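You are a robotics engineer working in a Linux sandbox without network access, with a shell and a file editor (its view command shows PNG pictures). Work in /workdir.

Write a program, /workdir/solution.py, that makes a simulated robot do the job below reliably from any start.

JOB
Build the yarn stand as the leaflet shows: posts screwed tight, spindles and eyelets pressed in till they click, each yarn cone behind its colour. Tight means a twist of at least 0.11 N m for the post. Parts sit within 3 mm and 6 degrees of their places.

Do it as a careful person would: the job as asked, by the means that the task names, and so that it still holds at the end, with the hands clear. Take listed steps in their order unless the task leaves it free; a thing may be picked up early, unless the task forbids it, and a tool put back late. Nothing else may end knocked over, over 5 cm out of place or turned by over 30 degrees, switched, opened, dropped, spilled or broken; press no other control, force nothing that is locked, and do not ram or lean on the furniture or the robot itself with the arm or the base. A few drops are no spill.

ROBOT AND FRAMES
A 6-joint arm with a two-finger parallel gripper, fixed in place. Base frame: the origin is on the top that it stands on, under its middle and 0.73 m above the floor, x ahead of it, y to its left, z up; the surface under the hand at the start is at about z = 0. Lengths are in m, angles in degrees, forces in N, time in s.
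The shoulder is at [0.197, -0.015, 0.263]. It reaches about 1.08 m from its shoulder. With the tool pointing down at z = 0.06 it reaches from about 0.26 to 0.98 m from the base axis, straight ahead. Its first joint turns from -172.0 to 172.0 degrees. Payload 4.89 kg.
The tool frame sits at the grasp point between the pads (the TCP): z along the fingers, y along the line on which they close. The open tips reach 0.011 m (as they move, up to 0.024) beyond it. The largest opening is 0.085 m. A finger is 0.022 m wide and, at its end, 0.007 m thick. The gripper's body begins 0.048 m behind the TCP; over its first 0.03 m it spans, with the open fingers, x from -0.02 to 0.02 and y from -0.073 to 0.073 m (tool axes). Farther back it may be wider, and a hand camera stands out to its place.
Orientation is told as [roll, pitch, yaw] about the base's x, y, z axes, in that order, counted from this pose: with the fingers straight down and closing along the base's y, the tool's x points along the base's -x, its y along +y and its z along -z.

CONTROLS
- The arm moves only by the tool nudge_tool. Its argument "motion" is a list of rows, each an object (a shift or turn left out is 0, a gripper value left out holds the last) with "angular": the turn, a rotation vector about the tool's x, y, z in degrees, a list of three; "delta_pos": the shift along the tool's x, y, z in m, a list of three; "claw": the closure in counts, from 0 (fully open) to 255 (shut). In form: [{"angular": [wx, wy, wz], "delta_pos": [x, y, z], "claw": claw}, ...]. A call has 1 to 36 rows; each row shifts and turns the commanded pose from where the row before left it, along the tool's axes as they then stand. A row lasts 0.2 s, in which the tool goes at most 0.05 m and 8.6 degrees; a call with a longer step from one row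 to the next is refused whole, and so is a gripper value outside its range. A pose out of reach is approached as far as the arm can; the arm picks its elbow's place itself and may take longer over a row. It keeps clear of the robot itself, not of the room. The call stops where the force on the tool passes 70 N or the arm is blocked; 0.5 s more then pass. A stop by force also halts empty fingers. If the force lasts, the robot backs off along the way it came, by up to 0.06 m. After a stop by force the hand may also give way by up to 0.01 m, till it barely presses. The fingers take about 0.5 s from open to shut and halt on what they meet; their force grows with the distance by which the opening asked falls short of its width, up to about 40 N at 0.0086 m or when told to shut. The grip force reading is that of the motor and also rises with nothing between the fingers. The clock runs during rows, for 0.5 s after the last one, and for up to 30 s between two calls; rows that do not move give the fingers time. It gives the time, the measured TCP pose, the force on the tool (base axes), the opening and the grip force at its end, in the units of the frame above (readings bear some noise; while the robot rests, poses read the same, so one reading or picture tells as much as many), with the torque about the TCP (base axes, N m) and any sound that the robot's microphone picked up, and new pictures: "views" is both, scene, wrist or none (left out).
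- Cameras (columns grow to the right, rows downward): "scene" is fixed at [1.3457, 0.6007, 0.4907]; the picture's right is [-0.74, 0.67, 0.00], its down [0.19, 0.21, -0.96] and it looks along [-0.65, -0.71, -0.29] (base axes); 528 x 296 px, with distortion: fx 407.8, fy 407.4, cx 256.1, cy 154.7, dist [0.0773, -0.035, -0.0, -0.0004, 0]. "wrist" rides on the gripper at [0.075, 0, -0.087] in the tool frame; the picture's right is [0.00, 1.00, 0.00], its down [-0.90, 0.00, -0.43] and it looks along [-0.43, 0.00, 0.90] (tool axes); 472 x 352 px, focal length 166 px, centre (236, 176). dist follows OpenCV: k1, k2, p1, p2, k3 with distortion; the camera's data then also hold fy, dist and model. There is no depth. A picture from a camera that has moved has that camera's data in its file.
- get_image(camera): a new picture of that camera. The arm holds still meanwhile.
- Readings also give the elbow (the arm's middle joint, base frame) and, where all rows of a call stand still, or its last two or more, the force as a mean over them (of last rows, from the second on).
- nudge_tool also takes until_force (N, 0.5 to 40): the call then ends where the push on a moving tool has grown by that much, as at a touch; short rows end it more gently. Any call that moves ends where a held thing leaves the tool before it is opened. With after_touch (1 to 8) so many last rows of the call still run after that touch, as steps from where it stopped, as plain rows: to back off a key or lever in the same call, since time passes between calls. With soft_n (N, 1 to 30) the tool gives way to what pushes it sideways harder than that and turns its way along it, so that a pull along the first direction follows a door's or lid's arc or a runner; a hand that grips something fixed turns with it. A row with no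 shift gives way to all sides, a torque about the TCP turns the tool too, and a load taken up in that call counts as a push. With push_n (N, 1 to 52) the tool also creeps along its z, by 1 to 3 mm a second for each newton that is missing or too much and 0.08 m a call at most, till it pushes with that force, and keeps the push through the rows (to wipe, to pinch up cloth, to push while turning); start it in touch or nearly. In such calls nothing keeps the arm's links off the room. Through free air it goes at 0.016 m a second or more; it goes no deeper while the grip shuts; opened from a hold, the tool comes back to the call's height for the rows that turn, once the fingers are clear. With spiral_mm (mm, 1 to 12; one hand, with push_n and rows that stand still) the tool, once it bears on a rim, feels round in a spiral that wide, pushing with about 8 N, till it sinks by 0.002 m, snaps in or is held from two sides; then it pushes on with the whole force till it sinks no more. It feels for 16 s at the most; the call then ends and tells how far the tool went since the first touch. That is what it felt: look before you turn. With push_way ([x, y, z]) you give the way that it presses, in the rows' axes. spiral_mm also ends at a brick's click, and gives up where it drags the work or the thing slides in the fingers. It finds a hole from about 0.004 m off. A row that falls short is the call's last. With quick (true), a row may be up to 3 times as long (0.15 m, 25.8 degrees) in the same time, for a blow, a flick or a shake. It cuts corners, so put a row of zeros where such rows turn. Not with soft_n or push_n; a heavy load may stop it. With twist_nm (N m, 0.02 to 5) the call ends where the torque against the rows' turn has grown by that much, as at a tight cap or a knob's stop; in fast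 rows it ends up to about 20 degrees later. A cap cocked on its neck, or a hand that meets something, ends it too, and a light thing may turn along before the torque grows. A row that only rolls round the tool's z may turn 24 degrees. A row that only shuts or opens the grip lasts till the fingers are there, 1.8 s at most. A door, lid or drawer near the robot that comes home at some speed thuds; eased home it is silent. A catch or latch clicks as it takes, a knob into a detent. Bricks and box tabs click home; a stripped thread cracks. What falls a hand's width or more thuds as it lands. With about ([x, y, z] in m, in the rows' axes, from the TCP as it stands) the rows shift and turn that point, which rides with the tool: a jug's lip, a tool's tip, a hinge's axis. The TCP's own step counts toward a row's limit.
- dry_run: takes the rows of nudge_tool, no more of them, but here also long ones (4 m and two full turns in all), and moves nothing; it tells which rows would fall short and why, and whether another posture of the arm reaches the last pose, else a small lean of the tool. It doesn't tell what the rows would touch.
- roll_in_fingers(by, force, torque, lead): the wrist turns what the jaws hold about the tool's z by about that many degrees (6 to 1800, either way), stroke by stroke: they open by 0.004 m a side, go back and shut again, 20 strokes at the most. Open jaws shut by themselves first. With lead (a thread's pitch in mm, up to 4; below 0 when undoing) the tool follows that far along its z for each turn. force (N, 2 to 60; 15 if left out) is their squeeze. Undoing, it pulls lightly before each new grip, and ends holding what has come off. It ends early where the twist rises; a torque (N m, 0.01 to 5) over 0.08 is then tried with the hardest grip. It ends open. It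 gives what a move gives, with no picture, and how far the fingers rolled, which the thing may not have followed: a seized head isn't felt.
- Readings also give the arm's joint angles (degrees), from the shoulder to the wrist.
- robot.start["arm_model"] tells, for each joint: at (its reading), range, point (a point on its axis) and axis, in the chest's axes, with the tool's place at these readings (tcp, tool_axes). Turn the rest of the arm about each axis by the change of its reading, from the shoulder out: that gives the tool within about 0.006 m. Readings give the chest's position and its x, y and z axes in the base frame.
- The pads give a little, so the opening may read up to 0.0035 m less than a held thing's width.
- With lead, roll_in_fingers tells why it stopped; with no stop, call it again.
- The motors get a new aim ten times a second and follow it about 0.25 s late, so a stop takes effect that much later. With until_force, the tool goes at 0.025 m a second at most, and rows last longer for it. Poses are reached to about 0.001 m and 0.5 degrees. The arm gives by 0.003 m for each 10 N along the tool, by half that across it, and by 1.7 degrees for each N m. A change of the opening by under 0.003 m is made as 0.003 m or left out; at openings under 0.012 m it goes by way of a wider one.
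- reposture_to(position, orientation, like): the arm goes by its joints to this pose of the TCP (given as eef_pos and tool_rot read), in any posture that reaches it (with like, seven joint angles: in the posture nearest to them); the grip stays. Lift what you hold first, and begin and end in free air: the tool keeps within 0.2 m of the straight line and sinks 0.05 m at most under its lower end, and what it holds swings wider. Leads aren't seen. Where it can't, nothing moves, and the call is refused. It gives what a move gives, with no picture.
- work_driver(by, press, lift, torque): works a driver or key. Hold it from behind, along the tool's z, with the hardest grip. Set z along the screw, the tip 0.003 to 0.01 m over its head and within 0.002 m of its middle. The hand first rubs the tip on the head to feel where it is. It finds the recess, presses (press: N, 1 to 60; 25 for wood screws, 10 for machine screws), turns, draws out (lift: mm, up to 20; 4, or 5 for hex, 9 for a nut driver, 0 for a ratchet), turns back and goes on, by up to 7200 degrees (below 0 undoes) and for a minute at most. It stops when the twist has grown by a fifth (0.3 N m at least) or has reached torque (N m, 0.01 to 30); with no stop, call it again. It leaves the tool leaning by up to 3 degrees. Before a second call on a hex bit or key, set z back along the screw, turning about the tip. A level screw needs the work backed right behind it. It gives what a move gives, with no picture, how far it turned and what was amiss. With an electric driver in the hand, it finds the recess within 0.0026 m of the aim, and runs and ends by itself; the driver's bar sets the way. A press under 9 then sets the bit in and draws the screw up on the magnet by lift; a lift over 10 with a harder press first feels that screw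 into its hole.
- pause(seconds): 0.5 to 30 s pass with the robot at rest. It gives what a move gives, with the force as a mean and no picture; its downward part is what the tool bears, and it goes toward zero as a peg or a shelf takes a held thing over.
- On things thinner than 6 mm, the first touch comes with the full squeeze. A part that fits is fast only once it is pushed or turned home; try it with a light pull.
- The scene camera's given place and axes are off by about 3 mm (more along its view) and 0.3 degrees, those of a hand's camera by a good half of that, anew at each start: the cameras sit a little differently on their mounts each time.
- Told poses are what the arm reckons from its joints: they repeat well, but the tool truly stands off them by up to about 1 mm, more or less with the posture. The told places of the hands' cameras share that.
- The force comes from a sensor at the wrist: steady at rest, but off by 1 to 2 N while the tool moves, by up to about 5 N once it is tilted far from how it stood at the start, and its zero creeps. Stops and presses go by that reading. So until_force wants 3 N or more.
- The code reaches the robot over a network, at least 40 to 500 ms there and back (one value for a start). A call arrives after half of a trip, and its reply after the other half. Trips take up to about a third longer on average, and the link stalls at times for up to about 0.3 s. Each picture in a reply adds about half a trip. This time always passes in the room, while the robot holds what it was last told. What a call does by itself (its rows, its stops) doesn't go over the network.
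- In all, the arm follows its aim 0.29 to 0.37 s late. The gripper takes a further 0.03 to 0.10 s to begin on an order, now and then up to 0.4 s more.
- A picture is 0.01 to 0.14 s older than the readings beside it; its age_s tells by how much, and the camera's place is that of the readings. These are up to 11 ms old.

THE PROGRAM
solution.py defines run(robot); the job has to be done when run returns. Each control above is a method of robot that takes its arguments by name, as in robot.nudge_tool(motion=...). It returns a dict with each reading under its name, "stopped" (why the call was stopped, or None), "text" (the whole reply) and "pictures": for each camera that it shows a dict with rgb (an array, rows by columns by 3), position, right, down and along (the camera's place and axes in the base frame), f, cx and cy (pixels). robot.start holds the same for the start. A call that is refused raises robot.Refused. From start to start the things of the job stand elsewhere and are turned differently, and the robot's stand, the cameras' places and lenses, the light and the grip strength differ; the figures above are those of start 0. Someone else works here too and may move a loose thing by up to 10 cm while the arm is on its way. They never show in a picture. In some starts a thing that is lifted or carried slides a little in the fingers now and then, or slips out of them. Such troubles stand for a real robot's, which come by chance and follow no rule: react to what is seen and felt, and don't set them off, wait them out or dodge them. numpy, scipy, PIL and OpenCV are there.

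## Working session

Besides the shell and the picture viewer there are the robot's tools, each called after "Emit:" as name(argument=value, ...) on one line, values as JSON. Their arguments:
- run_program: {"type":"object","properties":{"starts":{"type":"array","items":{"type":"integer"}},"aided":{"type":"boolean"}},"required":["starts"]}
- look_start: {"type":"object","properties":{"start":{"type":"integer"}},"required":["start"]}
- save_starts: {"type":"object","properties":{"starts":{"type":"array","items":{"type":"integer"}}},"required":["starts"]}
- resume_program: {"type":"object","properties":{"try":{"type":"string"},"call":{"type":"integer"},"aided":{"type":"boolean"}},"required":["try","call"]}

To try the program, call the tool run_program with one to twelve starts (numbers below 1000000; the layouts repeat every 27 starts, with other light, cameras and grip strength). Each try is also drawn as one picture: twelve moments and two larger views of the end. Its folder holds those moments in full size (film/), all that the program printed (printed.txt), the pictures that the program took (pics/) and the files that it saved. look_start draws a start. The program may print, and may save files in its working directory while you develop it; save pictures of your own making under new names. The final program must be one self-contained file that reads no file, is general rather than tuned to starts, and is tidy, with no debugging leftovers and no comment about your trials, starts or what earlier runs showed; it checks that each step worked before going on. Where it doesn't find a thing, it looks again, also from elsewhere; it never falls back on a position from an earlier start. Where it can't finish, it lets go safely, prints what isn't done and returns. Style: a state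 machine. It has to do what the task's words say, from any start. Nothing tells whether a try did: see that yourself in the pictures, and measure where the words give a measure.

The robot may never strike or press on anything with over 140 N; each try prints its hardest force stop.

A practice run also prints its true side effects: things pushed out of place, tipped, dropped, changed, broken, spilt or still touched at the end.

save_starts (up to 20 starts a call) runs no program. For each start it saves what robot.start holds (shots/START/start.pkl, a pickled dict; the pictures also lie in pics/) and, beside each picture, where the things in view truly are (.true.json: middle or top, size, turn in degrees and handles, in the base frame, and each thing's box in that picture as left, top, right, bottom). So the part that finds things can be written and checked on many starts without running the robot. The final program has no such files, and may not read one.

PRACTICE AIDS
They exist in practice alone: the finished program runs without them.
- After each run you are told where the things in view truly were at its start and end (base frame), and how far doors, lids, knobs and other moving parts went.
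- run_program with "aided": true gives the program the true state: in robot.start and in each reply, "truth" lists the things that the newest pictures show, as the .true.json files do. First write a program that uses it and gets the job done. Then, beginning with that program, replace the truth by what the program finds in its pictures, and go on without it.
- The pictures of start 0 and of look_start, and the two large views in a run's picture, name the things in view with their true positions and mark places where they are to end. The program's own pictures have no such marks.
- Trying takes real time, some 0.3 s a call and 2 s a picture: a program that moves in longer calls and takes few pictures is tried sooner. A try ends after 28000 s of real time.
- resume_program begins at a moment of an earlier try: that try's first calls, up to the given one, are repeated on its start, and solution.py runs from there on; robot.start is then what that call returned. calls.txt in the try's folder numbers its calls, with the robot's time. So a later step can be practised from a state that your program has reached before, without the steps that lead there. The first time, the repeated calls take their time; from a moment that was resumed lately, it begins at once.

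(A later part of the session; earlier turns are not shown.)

```bash
cd /workdir; cat dev/src/f_plan.py
```

```text
# ---------------------------------------------------------------- keeping clear

TRAVEL_FLOOR = 0.125        # nothing that travels hangs lower, so it clears all but the posts
ROOMY = 0.04                # more room than this is no better
FREE = 0.032                # room enough to travel at speed
CLOSEST = 0.003             # less room than this is too little

# The robot's own plate, mast and column.
ROBOT = [(Box(low, high), Pose()) for low, high in (
    ((-0.14, -0.21, 0.06), (0.148, 0.135, 0.10)), ((-0.12, -0.20, 0.1), (-0.06, -0.14, 1.3)),
    ((-0.005, -0.065, 0.1), (0.125, 0.065, 0.33)))]
# The rest is told in the kit's frame: on the table, under the middle of the base as it is laid out.
WALL, WINDOW = Box((-2, -1, -1), (2, -0.348, 2)), Box((-2, -1, 0.21), (2, -0.308, 2))
LEAFLET, LEAFLET_PLACE = Box((-0.218, -0.15, 0), (0.208, 0, 0.305)), Pose((0, -0.160, 0), turn(X, 29.5))
TABLE, MAT = Box((-2, -2, -1), (2, 2, 0)), Box((-0.37, -0.152, -1), (0.37, 0.166, MAT_TOP))
RACKS = [Box((u - 0.013, 0.022, -1), (u + 0.013, 0.121, RACK_TOP)) for u in (-0.245, -0.305)] + [
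    Box((0.067, -0.121, -1), (0.163, -0.095, RACK_TOP)), Box((0.209, 0.102, -1), (0.362, 0.132, 0.019))]


@dataclass
class Obstacles:
    points: np.ndarray      # all over the parts
    room: list              # shapes and poses of the wall, the window and the leaflet
    ground: list            # shapes and poses of what parts rest on
    barred: list            # tool poses at which the arm has met something


class Load:
    """What moves with the tool: the hand at some opening, and a part at its place in the hand."""

    def __init__(self, opening, shape=None, grip=None):
        fingers = finger_boxes(opening)
        self.lows, self.highs = np.array(fingers + BODY_BOXES).transpose(1, 0, 2)
        self.tips = np.concatenate([lattice(*box) for box in fingers[:4]])
        self.bulk = np.concatenate([lattice(*box, 0.025) for box in fingers[4:] + BODY_BOXES])
        self.shape, self.grip = shape, grip
        self.front = self.tips if shape is None else np.concatenate([self.tips, grip(shape.skin)])

    def lowest(self, tool):
        return min(tool(self.front)[:, 2].min(), tool(self.bulk)[:, 2].min())

    def clearance(self, tool, obstacles):
        """The least room round the arm, the hand and the part; the fingertips may be at the ground."""
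        balls, radii = link_balls(tool)
        bulk = np.concatenate([balls[:28], tool(self.bulk)])
        sizes = np.r_[radii[:28], np.zeros(len(self.bulk))]
        local = tool.local(obstacles.points)
        near = local[(np.abs(local[:, 0] - 0.02) < 0.12) & (np.abs(local[:, 1]) < 0.115) & (local[:, 2] < 0.065)]
        gaps = [ROOMY,
                box_distance(near[:, None], self.lows, self.highs).min(initial=ROOMY),
                (cdist(obstacles.points, balls[:18]) - radii[:18]).min(initial=ROOMY),
                (nearest(bulk, ROBOT + obstacles.room + obstacles.ground[:2]) - sizes).min(),
                nearest(tool(self.front), ROBOT + obstacles.room).min(),
                (nearest(balls[28:], obstacles.room + obstacles.ground[:1]) - radii[28:]).min()]
        if self.shape is not None:
            part = tool @ self.grip
            gaps += [self.shape.distance(part.local(obstacles.points)).min(initial=ROOMY),
                     (self.shape.distance(part.local(balls[6:])) - radii[6:]).min()]
        return min(gaps + [distance_between(pose, tool) - 0.015 for pose in obstacles.barred])


SIDESTEPS = [(i, j, k) for i in (-1, 0, 1) for j in (-1, 0, 1) for k in (0, 1) if i or j or k]


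def way_out(tool, load, obstacles, step=0.02):
    """The shortest and roomiest steps from a pose to a place where the load may travel freely."""
    @lru_cache(maxsize=None)
    def room_at(node):
        pose = tool.shifted(step * np.array(node))
        return load.clearance(pose, obstacles) if overreach(pose) <= overreach(tool) else -1

    least, lowest = min(room_at((0, 0, 0)) - 0.002, 0.012), load.lowest(tool)
    queue, done = [(0, 0, [(0, 0, 0)])], set()
    while queue and len(done) < 400:
        _, cost, way = heapq.heappop(queue)
        here = way[-1]
        if room_at(here) > FREE and lowest + step * here[2] > TRAVEL_FLOOR:
            return [tool.shifted(step * np.array(node)) for node in way]
        if here in done:
            continue
        done.add(here)
        for sidestep in SIDESTEPS:
            node = tuple(a + b for a, b in zip(here, sidestep))
            if node not in done and room_at(node) > least:
                lack = max(FREE - room_at(node), 0)
                further = cost + step * np.linalg.norm(sidestep) + 20 * lack ** 2 + 0.3 * lack
                left = max(TRAVEL_FLOOR - lowest - step * node[2], 0) + lack
                heapq.heappush(queue, (further + 1.5 * left, further, way + [node]))
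    return [tool]


def way_across(a, b, load, obstacles):
    """Waypoints from one free pose to another, over or round whatever is in between."""
    def tightest(waypoints):
        poses = [pose for p, q in zip(waypoints, waypoints[1:]) for pose in between(p, q, 0.015, 6)]
        return min(((load.clearance(pose, obstacles), pose) for pose in poses), key=lambda t: t[0])

    options = []
    for height in (0, 0.17, 0.215, 0.26, 0.31):
        left, right = (within_reach(p.shifted(max(height - load.lowest(p), 0) * Z)) for p in (a, b))
        way = [a, left, right, b]
        room, pose = tightest(way)
        if room < FREE - 0.005 and height > 0.2:
            way.insert(2, way_out(pose, load, obstacles)[-1])
            room = tightest(way)[0]
        options.append((room, way))
        if room > FREE - 0.005:
            break
    return max(options, key=lambda option: option[0])


def plan_route(start, goal, load, obstacles):
    """Poses, one for each row, from the start to the goal; None if there is no safe way."""
    least = min(load.clearance(start, obstacles) - 0.002, load.clearance(goal, obstacles) - 0.002, 0.012)
    if distance_between(start, goal) < 0.045:
        direct = between(start, goal, 0.02)
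        if min(load.clearance(pose, obstacles) for pose in direct) > least:
            return direct
    out, into = way_out(start, load, obstacles), way_out(goal, load, obstacles)[::-1]
    room, waypoints = way_across(out[-1], into[0], load, obstacles)
    route = straightened(out)[1:]
    for a, b in zip(waypoints, waypoints[1:]):
        if distance_between(a, b) > 0.001:
            route += route[-1:] + between(a, b)
    print('   route %d+%d rows of %d, room %.3f ends %.3f' % (len(out), len(into), len(route), room, least))  # DBG
    return route + straightened(into) if room > least else None


def straightened(steps):
    """The same way in fewer rows: two like steps become one, though not near its ends."""
    kept, skipped = steps[:1], True
    for before, here, after in zip(steps, steps[1:], steps[2:-1]):
        skipped = not skipped and np.allclose(before.p + after.p, 2 * here.p) and \
            np.linalg.norm(after.p - before.p) < 0.045
        kept += [] if skipped else [here]
    return kept + steps[max(len(steps) - 2, 1):]


# ---------------------------------------------------------------- how each part is handled

@dataclass(frozen=True)
class Handling:
    tips: float         # height of the fingertips in the part's own frame when it is taken standing
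    width: float        # the opening when it is held so
    squeeze: float      # how much less than its width is asked for
    seat: float         # height of its origin over the base's top when it is built in
    entry: float        # height over the seat at which it would land on the rim
    inside: float       # height over the seat below which it has surely entered
    pinches: tuple      # heights in its own frame at which it may be taken when it has fallen
    lying: float        # the angle of its axis to the upright when it lies on its side
    standing: tuple     # the angles from which it comes to stand when it is let go


HANDLING = {
    POST: Handling(0.115, 0.020, 1, -0.009, 0.009, 0.0070, (0.085, 0.11, 0.06), 90, ()),
    SPINDLE: Handling(0.048, 0.012, 1, -0.012, 0.012, 0.0085, (0.055, 0.07, 0.04), 90, ()),
    HOLDER: Handling(0.018, 0.023, 0.008, 0, 0.082, 0.070, (0.026, 0.008), 112, (0, 15, 30)),
    CONE: Handling(0.0545, 0.0405, 0.0055, 0.0085, 0.0735, 0.060, (0.055, 0.045), 96.5, (0, 10)),
    BAR: Handling(-0.0115, 0.030, 1, 0.154, 0.018, 0.014, (), 0, ()),
    EYELET: Handling(0.0106, 0.022, 1, 0.1452, 0.0088, 0.0066, (0.016, 0.013), 90, (0, 6)),
}
BAR_HOLDS = [(along, higher) for along in (0, 0.02, -0.02, 0.05, -0.05) for higher in (0, 0.003)]
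HOPELESS = -0.05            # the merit of a pose that is not worth trying
STEEPEST = 64               # the tool's greatest lean


@dataclass
class Grasp:
    part: Pose          # the part, its y along the line on which the fingers close
    tool: Pose          # in the part's frame
    width: float        # the opening when it is held
    opening: float      # on the way in
    value: float = 0.0

    @property
    def pose(self):
        return self.part @ self.tool

    @property
    def can_stand(self):
        """Tells whether the part can be brought upright in this grasp."""
        return angle(self.tool.axis, -Z) < STEEPEST

    @property
    def pinch(self):
        """The height in the part's frame about which it would swing in the fingers."""
        return self.tool((0, 0, tip_reach(self.width) - 0.008))[2]


def spins(shape):
    """The turns about its own axis that leave a part as it was."""
    return [Pose(R=turn(Z, a)) for a in range(0, 360, 180 if shape is BAR else 10)]


def merit(tool, load, obstacles, roll):
    """How good a tool pose is, mainly as the room round it and along its way back."""
    if not (reachable(tool) and reachable(tool.shifted(0.02 * Z)) and angle(tool.axis, -Z) < STEEPEST):
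        return -1.0
    room = load.clearance(tool, obstacles)
    if room > 0:
        room = min(room, *(load.clearance(tool.shifted(d), obstacles) for d in (0.02 * Z, -0.06 * tool.axis)))
    _, last, span = posture(tool)
    return (min(room, 0.02) + 0.1 * room + 10 * min(room - CLOSEST, 0)
            - 0.2 * max(span - 0.785, 0) - 1.5e-5 * abs(last - roll))


def backed_off(tool, opening, shape, part, gap):
    """The tool drawn back along its axis till the fingertips are that far from a part."""
    points = tool.local(part(shape.skin))
    depth = points[np.abs(points[:, 0]) < 0.03 + gap, 2].min(initial=tip_reach(opening))
    return tool.shifted(-(tip_reach(opening) + gap - depth) * tool.axis)


def standing_holds(shape):
    """Costs, tool poses in the part's frame and widths of the ways to hold a part that stands."""
    how = HANDLING[shape]
    for tilt in (0, 7, -7, 14, -14, 19, -19, 23, -23, 28, -28, 35, -35):
        R = turn(Y, tilt) @ DOWN
        for along, higher in BAR_HOLDS if shape is BAR else BAR_HOLDS[:1]:
            touch = np.array([0, 0, tip_reach(how.width)])
            tips = np.array([along, 0, how.tips + higher])
            if shape in (BAR, EYELET):
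                # So low a part is taken near the lower corner of the pads.
                touch[0] = np.clip(-tilt / 2500, -0.007, 0.007)
                tips[2] += (0.011 - abs(touch[0])) * abs(R[2, 0])
            yield 0.0003 * abs(tilt) + 0.06 * abs(along) + higher, Pose(tips - R @ touch, R), how.width


def fallen_holds(shape):
    """The same for a part that has fallen. The less the tool is tilted to it, the sooner it stands."""
    pad = lattice((-0.011, 0, -0.06), (0.011, 0, 0), 0.001)
    for rank, pinch in enumerate(HANDLING[shape].pinches):
        for tilt in np.outer(np.arange(38, 160, 8), (1, -1)).ravel():
            R = turn(Y, tilt) @ DOWN
            tips = Pose(pinch * Z + 0.008 * R[:, 2], R)
            x, _, h = tips(pad).T
            radii = shape.radius_at(h) * (h > 0) * (h < shape.height)
            widest = np.argmax(radii ** 2 - x ** 2)
            if abs(x[widest]) < 0.002 and (abs(tilt) > 80 or h.min() > 0.002):
                width = 2 * radii[widest]
                cost = 0.0001 * (abs(tilt) - 38) + 0.016 * (abs(tilt) > STEEPEST) + 0.001 * rank
                yield cost, tips @ Pose(-tip_reach(width) * Z), width


def plan_grasp(thing, obstacles, roll):
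    """The best way to take a part; None if there is none."""
    if has_fallen(thing.pose):
        holds, poses = fallen_holds(thing.shape), [thing.pose @ spin for spin in spins(thing.shape)]
        if angle(thing.pose.axis, Z) < 150:
            level = unit(np.cross(thing.pose.axis, Z))
            poses = [Pose(thing.pose.p, np.array([np.cross(y, thing.pose.axis), y, thing.pose.axis]).T)
                     for y in (level, -level)]
    else:
        holds, poses = standing_holds(thing.shape), [thing.pose @ spin for spin in spins(thing.shape)]
    options = sorted(((cost + 0.009 - spare, tool, width, width + 2 * spare + 0.002)
                      for cost, tool, width in holds for spare in (0.009, 0.0045, 0.0025)), key=lambda o: o[0])
    grasps = []
    for cost, tool, width, opening in options:
        if sum(g.value > 0.018 - cost for g in grasps) >= 2:
            break
        load, shut = Load(opening), Load(width)
        for pose in poses:
            grasp = Grasp(pose, tool, width, opening)
            tips = np.concatenate([grasp.pose(load.tips), grasp.pose(shut.tips)])
            sunk = max(0.0014 - nearest(tips, obstacles.ground).min(), 0)
            grasp.tool = tool.shifted(sunk * pose.R[2])
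            eye, middle = grasp.pose(CAMERA_MOUNT.p), pose(grasp.pinch * Z[None])
            deep = middle[0, 2] - tips[:, 2].min() - sunk
            if deep > 0.0035 and not any(shape.blocks(place.local(middle), place.local(eye))[0]
                                         for shape, place in ROBOT + obstacles.room):
                grasp.value = merit(grasp.pose, load, obstacles, roll) - cost
                grasps.append(grasp)
    return max((g for g in grasps if g.value > HOPELESS), key=lambda g: g.value, default=None)


def plan_placing(seat, shape, grip, opening, obstacles, roll):
    """The turn of a held part about its seat's axis that leaves the hand most room, or None."""
    load, entry = Load(opening), HANDLING[shape].entry

    def value(spin):
        tool = seat @ spin @ grip.inverse()
        above = tool.shifted((entry + 0.02) * Z)
        return (merit(tool, load, obstacles, roll) - (not reachable(above))
                + min(load.clearance(above, obstacles) - 0.02, 0))

    best = max(spins(shape), key=value)
    print('   placing value %.4f' % value(best))  # DBG
    return best if value(best) > HOPELESS else None


def plan_touching(point, opening, obstacles, roll):
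    """The best tool pose with the fingertips on a point."""
    load, tips = Load(opening), Pose(-tip_reach(opening) * Z)
    options = [Pose(point, turn(Z, yaw) @ DOWN) @ tips for yaw in range(0, 360, 10)]
    return max(options, key=lambda tool: merit(tool, load, obstacles, roll))


def free_spots(near, obstacles):
    """Level places in the middle of the kit's space with room round them, the best first."""
    kit = obstacles.ground[0][1]
    spots = kit(lattice((-0.36, -0.13, 0), (0.36, 0.26, 0), 0.015)[::2])
    spots[:, 2] = ground_height(spots, obstacles.ground)
    level = np.all([np.abs(ground_height(spots + side, obstacles.ground) - spots[:, 2]) < 0.001
                    for side in circle(0, 0.034, 8)[0]], axis=0) & (spots[:, 2] < MAT_TOP + 0.001)
    room = np.minimum(cdist(spots[:, :2], obstacles.points[:, :2]).min(axis=1),
                      nearest(spots + 0.08 * Z, ROBOT + obstacles.room) - 0.04)
    reach = np.linalg.norm((spots - SHOULDER)[:, :2], axis=1)
    worth = (np.minimum(room, 0.11) - 0.1 * np.linalg.norm((spots - near)[:, :2], axis=1)
             - 0.3 * np.maximum(np.abs(reach - 0.55) - 0.12, 0))
    chosen = []
    for i in np.argsort(-worth):
        if level[i] and room[i] > 0.045 and all(np.linalg.norm(spots[i] - spot) > 0.1 for spot in chosen):
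            chosen.append(spots[i])
    return chosen


def plan_setting_down(thing, grip, opening, obstacles, roll):
    """A pose on a free spot in which a held part comes to stand, or else to lie handily; or None."""
    shape, how = thing.shape, HANDLING[thing.shape]
    load, holding = Load(opening), Load(how.width)
    spots = free_spots(thing.pose.p, obstacles)[:3]
    anew = Pose(shape.middle, turn(Y, -54) @ DOWN)
    options = []
    for spot, heading, size, sign in product(spots, range(0, 360, 20), how.standing + (how.lying,), (1, -1)):
        pose = resting(shape, turn(Z, heading) @ turn(Y, sign * size), spot)
        gap = max(spot[2] + 0.0008 - holding.lowest(pose @ grip.inverse()), 0)
        pose = pose.shifted(gap * Z)
        tool = pose @ grip.inverse()
        worth = merit(tool, load, obstacles, roll) if gap < 0.009 else HOPELESS
        if size == how.lying and worth > HOPELESS:
            next_tool = pose @ Pose(R=turn(Z, 90 - 90 * sign)) @ anew
            worth = min(worth, max(merit(next_tool @ Pose(R=turn(Z, a)), load, obstacles, roll) for a in (0, 180)))
        options.append((worth - 0.0003 * size - 0.0001 * angle(tool.axis, -Z) - 2 * gap, pose))
    worth, pose = max(options, key=lambda option: option[0], default=(HOPELESS, None))
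    print('   set down worth %.4f' % worth)  # DBG
    return pose if worth > HOPELESS else None
```

```bash
cd /workdir; cat dev/src/e_arm.py; cat dev/src/b_shapes.py
```

```text
# ---------------------------------------------------------------- the arm

SHOULDER = np.array([0.06, 0, 0.263])
UPPER_ARM, FOREARM = 0.425, 0.392
SHORTEST_SPAN, LONGEST_SPAN = 0.15, 0.809       # from the shoulder to the forearm's end
ROLL_LIMIT = 166                                # of the last joint
GIVE = 0.0003                                   # of the arm along the tool, for each newton


def wrist_frame(tool):
    """The middle of the wrist, the axes of its first two joints, and the end of the forearm."""
    wrist = tool.p - 0.242 * tool.axis
    x, y, _ = wrist - SHOULDER
    first = np.arctan2(y, x) - np.arcsin(min(0.134 / np.hypot(x, y), 1))
    side = np.array([-np.sin(first), np.cos(first), 0])
    out = unit(np.cross(tool.axis, side))
    return wrist, side, out, wrist - 0.1 * out - 0.127 * side


def posture(tool):
    """The first and the last joint angle, and the arm's span, at a tool pose."""
    _, side, out, end = wrist_frame(tool)
    ahead = -tool.R[:, 0]
    last = np.arctan2(np.cross(out, ahead) @ tool.axis, out @ ahead)
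    return np.degrees(np.arctan2(-side[0], side[1])), np.degrees(last), np.linalg.norm(end - SHOULDER)


def link_balls(tool):
    """Centres and radii of balls that cover the arm at a tool pose, from the hand to the shoulder."""
    wrist, side, out, end = wrist_frame(tool)
    span, way = np.linalg.norm(end - SHOULDER), unit(end - SHOULDER)
    along = min((UPPER_ARM ** 2 - FOREARM ** 2 + span ** 2) / (2 * span), UPPER_ARM)
    elbow = SHOULDER + along * way + np.sqrt(UPPER_ARM ** 2 - along ** 2) * np.cross(way, side)
    links = [(tool.p - 0.135 * tool.axis, wrist, 0.040, 6), (wrist - 0.025 * tool.axis, wrist, 0.043, 2),
             (wrist, wrist - 0.125 * out, 0.043, 5), (end + 0.1 * side, end - 0.025 * side, 0.045, 5),
             (end, elbow, 0.045, 10), (elbow - 0.02 * side, elbow + 0.15 * side, 0.07, 4),
             (elbow + 0.13 * side, SHOULDER + 0.15 * side, 0.07, 9)]
    return (np.concatenate([np.linspace(a, b, count) for a, b, _, count in links]),
            np.concatenate([[radius] * count for _, _, radius, count in links]))


def overreach(tool):
    """By how much a pose is too far from the shoulder, or too near to it."""
    span = posture(tool)[2]
    return max(span - LONGEST_SPAN, SHORTEST_SPAN - span, 0)


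def reachable(tool):
    return abs(posture(tool)[1]) < ROLL_LIMIT and not overreach(tool)


def within_reach(tool):
    """The pose, moved towards or away from the robot as far as it takes to be reached."""
    outward = unit((tool.p - SHOULDER) * [1, 1, 0])
    for _ in range(80):
        span = posture(tool)[2]
        if SHORTEST_SPAN < span < LONGEST_SPAN:
            break
        tool = tool.shifted(outward * (0.005 if span <= SHORTEST_SPAN else -0.005))
    return tool


def pointing(position, yaw, axis=-Z):
    return Pose(position, swing(-Z, axis) @ turn(Z, yaw) @ DOWN)


def yaw_of(tool):
    ahead = swing(tool.axis, -Z) @ -tool.R[:, 0]
    return np.degrees(np.arctan2(ahead[1], ahead[0]))


def between(a, b, stride=0.045, twist=8.0):
    """Poses on the way from a to b, turning the way round that the last joint allows."""
    (first_a, last_a, _), (first_b, last_b, _) = posture(a), posture(b)
    spin = wrap(first_b - first_a) - (last_b - last_a)
    spin += wrap(yaw_of(b) - yaw_of(a) - spin)
    count = int(max(np.linalg.norm(b.p - a.p) / stride,
                    (abs(spin) + 1.3 * angle(a.axis, b.axis)) / twist)) + 1
    return [pointing(a.p + t * (b.p - a.p), yaw_of(a) + t * spin, unit(a.axis + t * (b.axis - a.axis)))
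            for t in np.arange(1, count + 1) / count]


def rows_through(poses):
    steps = [a.step_to(b) for a, b in zip(poses, poses[1:])]
    return [{'delta_pos': s[:3].round(6).tolist(), 'angular': np.degrees(s[3:]).round(4).tolist()}
            for s in steps]


class Arm:
    """Moves the arm, and keeps its readings and the pose that it is commanded to (the aim)."""

    def __init__(self, robot):
        self.robot, self.camera, self.clicked = robot, Camera(), False
        self.read(robot.start)
        self.aim = self.pose
        self.shots = 0  # DBG

    def read(self, reply):
        attitude = Rotation.from_euler('xyz', reply['tool_rot'], degrees=True).as_matrix()
        self.pose = Pose(reply['eef_pos'], attitude @ DOWN)
        self.force = np.array(reply.get('mean force', reply['wrist_force']))
        self.torque = np.array(reply['ft_torque'])
        self.opening, self.roll = reply['opening'], reply['joint angles'][-1]
        self.stopped = reply['stopped']
        self.lost_hold = 'left the tool' in (self.stopped or '')
        self.clicked |= any(sound in str(reply.get('heard')) for sound in ('snap', 'click'))
        self.time, self.squeeze = reply['time'], reply['grasp_force']  # DBG
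        if reply.get('heard') or (self.stopped and 'asked' not in self.stopped): print('   !', self.time, reply.get('heard'), self.stopped)  # DBG

    def look(self):
        reply = self.robot.get_image(camera='wrist')
        view = View(reply['pictures']['wrist'], self.opening, self.camera)
        self.shots += 1  # DBG
        view.number, view.truth = self.shots, reply.get('truth')  # DBG
        return view

    def follow(self, poses, opening=None, **options):
        """Runs through the poses, one row each. Tells whether it got to the end."""
        for first in range(0, len(poses), 36):
            part = poses[first:first + 36]
            rows = rows_through([self.aim] + part)
            if opening is not None:
                rows[0]['claw'] = self.claw(opening)
            self.read(self.robot.nudge_tool(motion=rows, **options))
            if self.stopped:
                self.aim = self.pose
                return False
            self.aim = part[-1]
        return True

    def move(self, goal, stride=0.045, **options):
        return self.follow(between(self.aim, goal, stride), **options)

    def feel(self, shift, force, stride=0.005):
        """Shifts the tool until it meets that force. Tells whether it met something."""
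        start = self.aim
        if self.move(start.shifted(shift), stride, until_force=force):
            return False
        if 'force on the tool changed' in self.stopped:
            way = unit(shift)
            self.aim = start.shifted(way * ((self.pose.p - start.p) @ way))
        return True

    def ease_aim(self, share=0.3):
        """In free air: draws the aim towards the measured pose, so that it can't drift away."""
        step = self.aim.step_to(self.pose)
        self.aim = self.pose if np.linalg.norm(step[:3]) > 0.004 else self.aim.stepped(share * step)

    def rest(self):
        self.read(self.robot.pause(seconds=0.5))

    def grip(self, opening):
        self.read(self.robot.nudge_tool(motion=[{'claw': self.claw(opening)}]))

    @staticmethod
    def claw(opening):
        return int(np.clip(round(255 * (1 - opening / FULL_OPENING)), 0, 255))

    def can_follow(self, route):
        """Tells whether the arm could run through these poses, as far as its own build goes."""
        every = len(route) // 30 + 1
        poses = [self.aim] + route[every - 1:-1:every] + route[-1:]
        try:
            reply = self.robot.dry_run(motion=rows_through(poses))
        except self.robot.Refused as refusal:
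            print('   dry run refused', refusal)  # DBG
            return True
        if reply.get('would fall short'): print('   dry run', reply['text'][:300])  # DBG
        return not reply.get('would fall short')
# ---------------------------------------------------------------- the parts of the kit

class Round:
    """A solid of revolution about z, with its foot at the origin."""

    def __init__(self, name, outline, rims):
        self.name = name
        self.radii, self.heights = np.array(outline, float).T
        self.radius, self.height = self.radii.max(), self.heights[-1]
        self.middle = self.height / 2 * Z
        self.rims = joined([circle((0, 0, h), r, int(np.clip(r * 2600, 12, 40))) for r, h in rims])
        levels = np.unique(np.r_[self.heights, np.arange(0, self.height, 0.012)])
        self.skin = np.concatenate([circle((0, 0, h), self.radius_at(h), 8)[0] for h in levels])

    def radius_at(self, h):
        return np.interp(h, self.heights, self.radii)

    def distance(self, points):
        h = points[..., 2]
        side = np.hypot(points[..., 0], points[..., 1]) - self.radius_at(h)
        end = np.maximum(-h, h - self.height)
        outside = np.hypot(np.maximum(side, 0), np.maximum(end, 0))
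        return outside + np.minimum(np.maximum(side, end), 0)

    def blocks(self, points, eye):
        way = unit(eye - points)
        nearest = np.sum((Z * self.height / 2 - points) * way, axis=1)
        reach = self.height / 2 + self.radius
        along = np.maximum(nearest[:, None] + np.linspace(-reach, reach, 48), 0.002)
        samples = points[:, None] + along[..., None] * way[:, None]
        return self.distance(samples).min(axis=1) < -0.0004

    def edges(self, eye):
        """Points and tangents of the rims and of the outline that show from the eye."""
        pieces = [self.rims]
        away, bearing = np.hypot(eye[0], eye[1]), np.arctan2(eye[1], eye[0])
        for r0, r1, h0, h1 in zip(self.radii, self.radii[1:], self.heights, self.heights[1:]):
            cosine = (r0 + (r1 - r0) / max(h1 - h0, 1e-6) * (eye[2] - h0)) / max(away, 1e-6)
            if h1 - h0 < 0.005 or abs(cosine) > 0.95:
                continue
            for side in (bearing + np.arccos(cosine), bearing - np.arccos(cosine)):
                out = np.array([np.cos(side), np.sin(side), 0])
                spacing = max(0.003, self.height / 28)
                pieces.append(line(r0 * out + h0 * Z, r1 * out + h1 * Z, spacing))
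        points, tangents = joined(pieces)
        shows = ~self.blocks(points, eye)
        return points[shows], tangents[shows]


class Box:
    """A block between two corners."""

    def __init__(self, low, high):
        self.low, self.high = np.array(low), np.array(high)

    def distance(self, points):
        return box_distance(points, self.low, self.high)

    def blocks(self, points, eye):
        return box_blocks(points, eye, self.low + 0.0005, self.high - 0.0005)


class Board(Box):
    """A flat box with marks on its top face, which lies at z = 0."""

    def __init__(self, name, low, high, marks=(), spacing=0.012):
        super().__init__(low, high)
        self.name, self.middle = name, (self.low + self.high) / 2
        _, self.radius, self.height = (self.high - self.low) * [1, 0.5, 1]
        self.top = joined(rectangle(low, high, 0, spacing) + list(marks))
        self.bottom = joined(rectangle(low, high, low[2], 1.5 * spacing))
        self.skin = np.concatenate([joined(rectangle(low, high, z, 0.007))[0] for z in (low[2], 0)])

    def edges(self, eye):
        shows = ~self.blocks(self.bottom[0], eye)
        return joined([self.top, (self.bottom[0][shows], self.bottom[1][shows])])


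def nearest(points, solids):
    """The distance of each point from the nearest of some shapes at their poses."""
    return np.min([shape.distance(pose.local(points)) for shape, pose in solids], axis=0)


def ground_height(points, ground):
    """The height of the topmost of some level boxes under each point."""
    heights = np.zeros(points.shape[:-1])
    for box, pose in ground:
        local = pose.local(points) * [1, 1, 0] + box.high[2] * Z
        heights = np.maximum(heights, (box.distance(local) < 1e-6) * pose(local)[..., 2])
    return heights


def has_fallen(pose):
    return angle(pose.axis, Z) > 40


def resting(shape, R, place):
    """The pose of a shape in that attitude on a level top, with its middle over the place."""
    lowest = (shape.skin @ R.T)[:, 2].min()
    return Pose(place - (R @ shape.middle) * [1, 1, 0] - lowest * Z, R)


POST_PLACES = (0.168, -0.168)                   # along the base and the bar, from their middle
CONE_PLACES = (0.105, 0.035, -0.035, -0.105)
LABEL_OFFSET = 0.050                            # from the row of holes to the colour labels
EYELET_PIN = 0.0088                             # the length of an eyelet under its head
MAT_TOP, RACK_TOP, BASE_TOP = 0.008, 0.020, 0.030

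BASE = Board(
    'base', (-0.1905, -0.043, -0.022), (0.1905, 0.067, 0),
    [circle((u, 0, 0), 0.004, 12) for u in CONE_PLACES]
    + [circle((u, 0, 0), 0.003, 10) for u in POST_PLACES]
    + [side for u in CONE_PLACES for side in rectangle(
        (u - 0.0305, LABEL_OFFSET - 0.012), (u + 0.0305, LABEL_OFFSET + 0.012), 0, 0.004, 0.003)],
    spacing=0.02)
BAR = Board(
    'guide bar', (-0.185, -0.015, -0.014), (0.185, 0.015, 0),
    [circle((u, 0, 0), 0.0063, 18) for u in CONE_PLACES]
    + [circle((u, 0, 0), 0.005, 14) for u in POST_PLACES], spacing=0.008)
POST = Round(
    'post', [(0.003, 0), (0.003, 0.0085), (0.0102, 0.0086), (0.0101, 0.1485), (0.0048, 0.1486),
             (0.0048, 0.1655), (0.0035, 0.1668)],
    [(0.0102, 0.0086), (0.010, 0.1483), (0.0048, 0.1488), (0.0035, 0.1668)])
SPINDLE = Round(
    'spindle', [(0.004, 0), (0.004, 0.0109), (0.0059, 0.011), (0.0059, 0.0885), (0.0035, 0.094)],
    [(0.0059, 0.011), (0.0035, 0.094)])
HOLDER = Round(
    'cone holder', [(0.022, 0), (0.022, 0.008), (0.0133, 0.0081), (0.0099, 0.038)],
    [(0.022, 0.001), (0.022, 0.008), (0.0098, 0.038), (0.0066, 0.038)])
CONE = Round(
    'yarn cone', [(0.0265, 0), (0.0272, 0.0045), (0.0236, 0.0405), (0.0188, 0.077), (0.0101, 0.0771),
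                  (0.0094, 0.0847)],
    [(0.0272, 0.0045), (0.0185, 0.077), (0.0094, 0.0847), (0.0078, 0.0847)])
EYELET = Round(
    'eyelet', [(0.006, 0), (0.006, 0.0087), (0.0109, 0.0088), (0.0109, 0.0168), (0.0092, 0.019)],
    [(0.006, 0), (0.0027, 0), (0.0109, 0.0088), (0.0109, 0.0168), (0.0092, 0.019), (0.0028, 0.019)])


# ---------------------------------------------------------------- the hand

FULL_OPENING = 0.0851
DOWN = np.diag([-1.0, 1.0, -1.0])
CAMERA_MOUNT = Pose((0.075, 0, -0.087), np.array([[0, 1, 0], [-0.9026, 0, -0.4305],
                                                  [-0.4305, 0, 0.9026]]).T)


def tip_reach(opening):
    """How far the fingertips lie beyond the TCP."""
    sine = opening / 0.110 - 0.115
    return 0.055 * np.sqrt(1 - sine ** 2) - 0.0305


BODY_BOXES = [((-0.020, -0.040, -0.100), (0.020, 0.040, -0.048)),        # the palm
              ((-0.030, -0.030, -0.130), (0.030, 0.030, -0.098)),
              ((-0.038, -0.016, -0.130), (0.038, 0.016, -0.098)),
              ((-0.052, -0.018, -0.116), (-0.028, 0.018, -0.079)),
              ((0.030, -0.012, -0.126), (0.075, 0.012, -0.100)),        # the camera and its bracket
              ((0.068, -0.030, -0.116), (0.101, 0.030, -0.080))]


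def finger_boxes(opening):
    """Boxes in the tool frame that cover the fingers and their links, the tips first."""
    tip, inner = tip_reach(opening), opening / 2
    boxes = []
    for half, near, far, z0, z1 in ((0.011, inner, inner + 0.008, tip - 0.020, tip),
                                    (0.011, inner, inner + 0.013, tip - 0.040, tip - 0.020),
                                    (0.008, inner + 0.002, inner + 0.043, -0.055, tip - 0.040),
                                    (0.019, inner + 0.002, inner + 0.016, -0.055, tip - 0.049),
                                    (0.019, 0.010, 0.068 + 0.06 * opening, -0.095, -0.045)):
        boxes += [((-half, near, z0), (half, far, z1)), ((-half, -far, z0), (half, -near, z1))]
    return boxes


def lattice(low, high, spacing=np.inf):
    """Points all through a box, its corners among them."""
    steps = [np.linspace(a, b, int((b - a) / spacing) + 2) for a, b in zip(low, high)]
    return np.array(np.meshgrid(*steps)).reshape(3, -1).T


def centred(grip, height):
    """A part's pose in the tool's frame, after the fingers have closed on it at that height."""
    hinge = grip @ Pose(height * Z)
    across = Y * np.sign(hinge.R[1, 1])
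    axis = unit(hinge.axis * [1, 0, 1])
    hinge = Pose(hinge.p * [1, 0, 1], np.array([np.cross(across, axis), across, axis]).T)
    return hinge @ Pose(-height * Z)
```

```bash
cd /workdir; grep -v -E "route|line up|base base" runs/017_start10/log.txt | cut -c1-190 | tail -120
```

```text
   examined 0.50 0.50 0.50 lean 90 [ 479.22 -497.81    5.84]
   #71 examine spindle q 0.50 [0. 0. 0. 0. 0. 0.] err [  44.22 -168.81  -59.16]
   #72 examine spindle q 0.50 [0. 0. 0. 0. 0. 0.] err [  44.22 -168.81  -59.16]
   #73 examine spindle q 0.50 [0. 0. 0. 0. 0. 0.] err [  44.22 -168.81  -59.16]
   examined 0.50 0.59 0.59 lean 90 [ 524.04 -267.5    35.85]
   #74 examine spindle q 0.59 [0. 0. 0. 0. 0. 0.] err [-50.96  61.5  -29.15]
   #75 examine spindle q 0.59 [0. 0. 0. 0. 0. 0.] err [-50.96  61.5  -29.15]
   #76 examine spindle q 0.59 [0. 0. 0. 0. 0. 0.] err [-50.96  61.5  -29.15]
   grasp value -0.0096 tilt 4 op 0.032 roll -48 span 0.411
   #77 refit spindle q 0.64 [-0.02  0.03 -0.9   0.09  0.03  0.1 ] err [-51.85  61.41 -29.16]
 591.0 TAKE 
   #78 refit spindle q 0.57 [ 0.01  1.43  0.63  1.96  0.01 -1.12] err [-51.24  61.27 -29.16]
   grasp miss [-0.97  0.5  -0.36]
   gripped 0.0000 of 0.0118 36.5 [0.39 0.07 0.95] [-0.01  0.08  0.03]
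   TROUBLE the fingers did not close on the spindle
 601.3 RETRY 
 601.3 FIND spindle at -35 mm from the middle of the base
   found spindle 0.74(0.235 -0.293) 0.44(0.704 -0.447) 0.44(0.639 -0.508) 0.39(0.246 -0.291) 0.37(0.620 -0.455) 0.35(0.859 -0.271)X
   leads 0.32(0.556 -0.489) 0.28(0.286 -0.209) 0.24(0.500 -0.487) 0.21(0.306 -0.209) 0.20(0.246 -0.207) 0.19(0.270 -0.167)
   examined 0.54 0.54 0.54 lean 90 [ 525.45 -487.43    5.92]
   #84 examine spindle q 0.54 [0. 0. 0. 0. 0. 0.] err [ -49.55 -158.43  -59.08]
   #85 examine spindle q 0.54 [0. 0. 0. 0. 0. 0.] err [ -49.55 -158.43  -59.08]
   #86 examine spindle q 0.54 [0. 0. 0. 0. 0. 0.] err [ -49.55 -158.43  -59.08]
   examined 0.42 0.43 0.43 lean 90 [ 281.03 -257.22   13.74]
   #87 examine spindle q 0.43 [0. 0. 0. 0. 0. 0.] err [ 46.03  35.78 -43.26]
   #88 examine spindle q 0.43 [0. 0. 0. 0. 0. 0.] err [ 46.03  35.78 -43.26]
   #89 examine spindle q 0.43 [0. 0. 0. 0. 0. 0.] err [ 46.03  35.78 -43.26]
   examined 0.58 0.58 0.57 lean 90 [ 488.01 -485.54    5.89]
   #90 examine spindle q 0.58 [0. 0. 0. 0. 0. 0.] err [  53.01 -156.54  -59.11]
   #91 examine spindle q 0.58 [0. 0. 0. 0. 0. 0.] err [  53.01 -156.54  -59.11]
   #92 examine spindle q 0.58 [0. 0. 0. 0. 0. 0.] err [  53.01 -156.54  -59.11]
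   found spindle 0.68(0.235 -0.293) 0.60(0.800 -0.212) 0.51(0.769 -0.211) 0.40(0.626 -0.459) 0.36(0.822 -0.188) 0.36(0.697 -0.453)
   leads 0.65(1.138 -0.251) 0.63(1.138 -0.367) 0.62(1.138 -0.305) 0.55(0.854 -0.185) 0.53(0.490 -0.271) 0.52(0.014 -0.273)
   examined 0.76 0.75 0.76 lean 90 [1134.94 -242.95    6.28]
   #97 examine spindle q 0.76 [0. 0. 0. 0. 0. 0.] err [489.94  86.05 -58.72]
   #98 examine spindle q 0.76 [0. 0. 0. 0. 0. 0.] err [489.94  86.05 -58.72]
   #99 examine spindle q 0.76 [0. 0. 0. 0. 0. 0.] err [489.94  86.05 -58.72]
   found spindle 0.60(0.235 -0.293) 0.44(0.616 -0.505) 0.42(0.460 -0.287) 0.39(0.634 -0.508) 0.39(0.682 -0.454) 0.38(-0.118 -0.208)
   leads 0.61(0.396 -0.487) 0.61(1.136 -0.373) 0.58(1.138 -0.311) 0.57(0.500 -0.485) 0.54(0.568 -0.485) 0.38(0.180 -0.397)
   examined 0.56 0.57 0.55 lean 92 [ 375.38 -486.3     6.96]
   #104 examine spindle q 0.57 [0. 0. 0. 0. 0. 0.] err [ -59.62 -157.3   -58.04]
   #105 examine spindle q 0.57 [0. 0. 0. 0. 0. 0.] err [ -59.62 -157.3   -58.04]
   #106 examine spindle q 0.57 [0. 0. 0. 0. 0. 0.] err [ -59.62 -157.3   -58.04]
   TROUBLE no loose spindle was found within reach
 799.7 RETRY 
 799.7 FIND spindle at -35 mm from the middle of the base
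   found spindle 0.69(0.235 -0.293) 0.49(0.638 -0.507) 0.42(0.704 -0.447) 0.40(0.696 -0.437)X 0.38(0.620 -0.455) 0.34(0.763 -0.215)
   leads 0.38(0.622 -0.487) 0.29(0.480 -0.487) 0.22(0.540 -0.489) 0.22(0.246 -0.199) 0.21(0.310 -0.209) 0.21(0.284 -0.207)
   examined 0.54 0.52 0.54 lean 90 [ 636.58 -498.4     5.99]
   #112 examine spindle q 0.54 [0. 0. 0. 0. 0. 0.] err [  -8.42 -169.4   -59.01]
   #113 examine spindle q 0.54 [0. 0. 0. 0. 0. 0.] err [  -8.42 -169.4   -59.01]
   #114 examine spindle q 0.54 [0. 0. 0. 0. 0. 0.] err [  -8.42 -169.4   -59.01]
   examined 0.53 0.53 0.53 lean 90 [ 468.57 -486.19    5.9 ]
   #115 examine spindle q 0.53 [0. 0. 0. 0. 0. 0.] err [  33.57 -157.19  -59.1 ]
   #116 examine spindle q 0.53 [0. 0. 0. 0. 0. 0.] err [  33.57 -157.19  -59.1 ]
   #117 examine spindle q 0.53 [0. 0. 0. 0. 0. 0.] err [  33.57 -157.19  -59.1 ]
   examined 0.51 0.52 0.53 lean 90 [ 524.29 -486.88    5.92]
   #118 examine spindle q 0.53 [0. 0. 0. 0. 0. 0.] err [ -50.71 -157.88  -59.08]
   #119 examine spindle q 0.53 [0. 0. 0. 0. 0. 0.] err [ -50.71 -157.88  -59.08]
   #120 examine spindle q 0.53 [0. 0. 0. 0. 0. 0.] err [ -50.71 -157.88  -59.08]
   examined 0.35 0.38 0.38 lean 90 [ 227.66 -157.43    5.9 ]
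   #121 examine spindle q 0.38 [0. 0. 0. 0. 0. 0.] err [ -7.34 135.57 -51.1 ]
   #122 examine spindle q 0.38 [0. 0. 0. 0. 0. 0.] err [ -7.34 135.57 -51.1 ]
   #123 examine spindle q 0.38 [0. 0. 0. 0. 0. 0.] err [ -7.34 135.57 -51.1 ]
   grasp value 0.0233 tilt 0 op 0.032 roll -112 span 0.222
   #124 refit spindle q 0.79 [ 0.1   0.08 -0.02  0.    0.    0.  ] err [-0.28  0.26  0.17]
 954.5 TAKE 
   #125 refit spindle q 0.55 [-0.04 -0.4  -0.06  0.    0.    0.  ] err [-0.12 -0.1   0.1 ]
   grasp miss [-0.48  0.1   0.5 ]
   gripped 0.0120 of 0.0120 46.0 [ 0.1  -0.44  0.39] [0.1  0.05 0.02]
 963.0 CARRY 
   placing value 0.0234
   ! 965.9 thud None
   FLUNG after 8 of 17 at [ 273.99 -298.24  170.9 ]
   TROUBLE the spindle slipped out of the fingers
 968.1 RETRY 
 968.1 FIND spindle at -35 mm from the middle of the base
   found spindle 0.42(0.704 -0.447) 0.40(0.691 -0.448)X 0.39(0.630 -0.445)X 0.39(0.244 -0.258) 0.37(0.640 -0.509) 0.34(0.615 -0.441)X
   leads 0.61(0.230 -0.257) 0.58(0.220 -0.243) 0.41(1.114 0.107) 0.26(0.490 -0.281) 0.25(0.524 -0.487) 0.22(0.376 -0.487)
   examined 0.73 0.72 0.72 lean 92 [ 230.11 -245.2    27.92]
   #131 examine spindle q 0.73 [0. 0. 0. 0. 0. 0.] err [ 0.11  0.8  -0.08]
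   #132 examine spindle q 0.73 [0. 0. 0. 0. 0. 0.] err [ 0.11  0.8  -0.08]
   #133 examine spindle q 0.73 [0. 0. 0. 0. 0. 0.] err [ 0.11  0.8  -0.08]
   grasp value -0.0013 tilt 10 op 0.032 roll 6 span 0.207
   #134 refit spindle q 0.74 [ 0.08  0.   -0.05 -0.7  -0.14 -0.13] err [ 0.09  0.73 -0.66]
1025.4 TAKE 
   #135 refit spindle q 0.73 [-0.73 -0.07 -0.04  0.55  0.25 88.89] err [-0.14  0.67 -0.96]
   grasp miss [1.04 0.03 0.26]
   ! 1033.6 None the force on the tool passed its limit at 70 N (the readings are from after the stop); the commanded pose is now the measured one
   gripped 0.0115 of 0.0118 45.4 [-0.62  0.84  7.89] [0.05 0.06 0.01]
1035.1 SET_DOWN 
   set down worth -0.0130
   in hand 0.34 0.44 0.48 0.05
   #136 hand spindle q 0.44 [-0.11  0.09 -1.96 -0.03  0.07  0.  ] err [-0.67 -0.48 -1.66]
   examined 0.58 0.58 0.58 lean 90 [490.06 -70.05   5.91]
   #137 examine spindle q 0.58 [0. 0. 0. 0. 0. 0.] err [ 0.06 -0.05 -0.09]
   #138 examine spindle q 0.58 [0. 0. 0. 0. 0. 0.] err [ 0.06 -0.05 -0.09]
   #139 examine spindle q 0.58 [0. 0. 0. 0. 0. 0.] err [ 0.06 -0.05 -0.09]
1065.7 FIND spindle at -35 mm from the middle of the base
   grasp value 0.0214 tilt 52 op 0.032 roll 5 span 0.551
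   #140 refit spindle q 0.54 [-0.49 -0.57 -0.58 -0.53  0.46 -0.7 ] err [-0.5   0.18 -0.1 ]
1087.4 TAKE 
   #141 refit spindle q 0.57 [ 0.01  0.94 -0.12  1.02 -0.38 39.91] err [-0.55  0.32 -0.1 ]
   grasp miss [-0.26  0.25  0.11]
   gripped 0.0115 of 0.0118 46.4 [ 0.3   1.25 -0.07] [-0.11  0.1   0.11]
1097.6 CARRY 
   placing value 0.0214
   in hand 0.41 0.51 0.46 0.05
   #142 hand spindle q 0.51 [-0.09  0.2   0.94 -0.03  0.04  0.  ] err [-0.49  0.27  0.09]
1104.6 INSERT 
   in hand 0.65 0.61 0.64 0
   #143 hand spindle q 0.65 [ 0.09  0.2   0.04  0.01 -0.04  0.  ] err [0.01 0.27 0.57]
   probe [0. 0.] height 11.1 miss [0.14 0.41] [ 1.9 -0.3 -1.5]
   probe [0. 0.] height 1.9 miss [-0.26  0.11] [ 1.4 -0.5 -2. ]
1114.5 PRESS 
1114.5 CHECK 
   #144 check spindle q 0.60 [-0.23  0.4   0.88 -0.07 -0.18 -0.  ] err [-0.59 -0.43 -0.21]
1117.7 FINISH 
Stopped, because the spindle does not go home. Not done:
  spindle at -35 mm from the middle of the base
```

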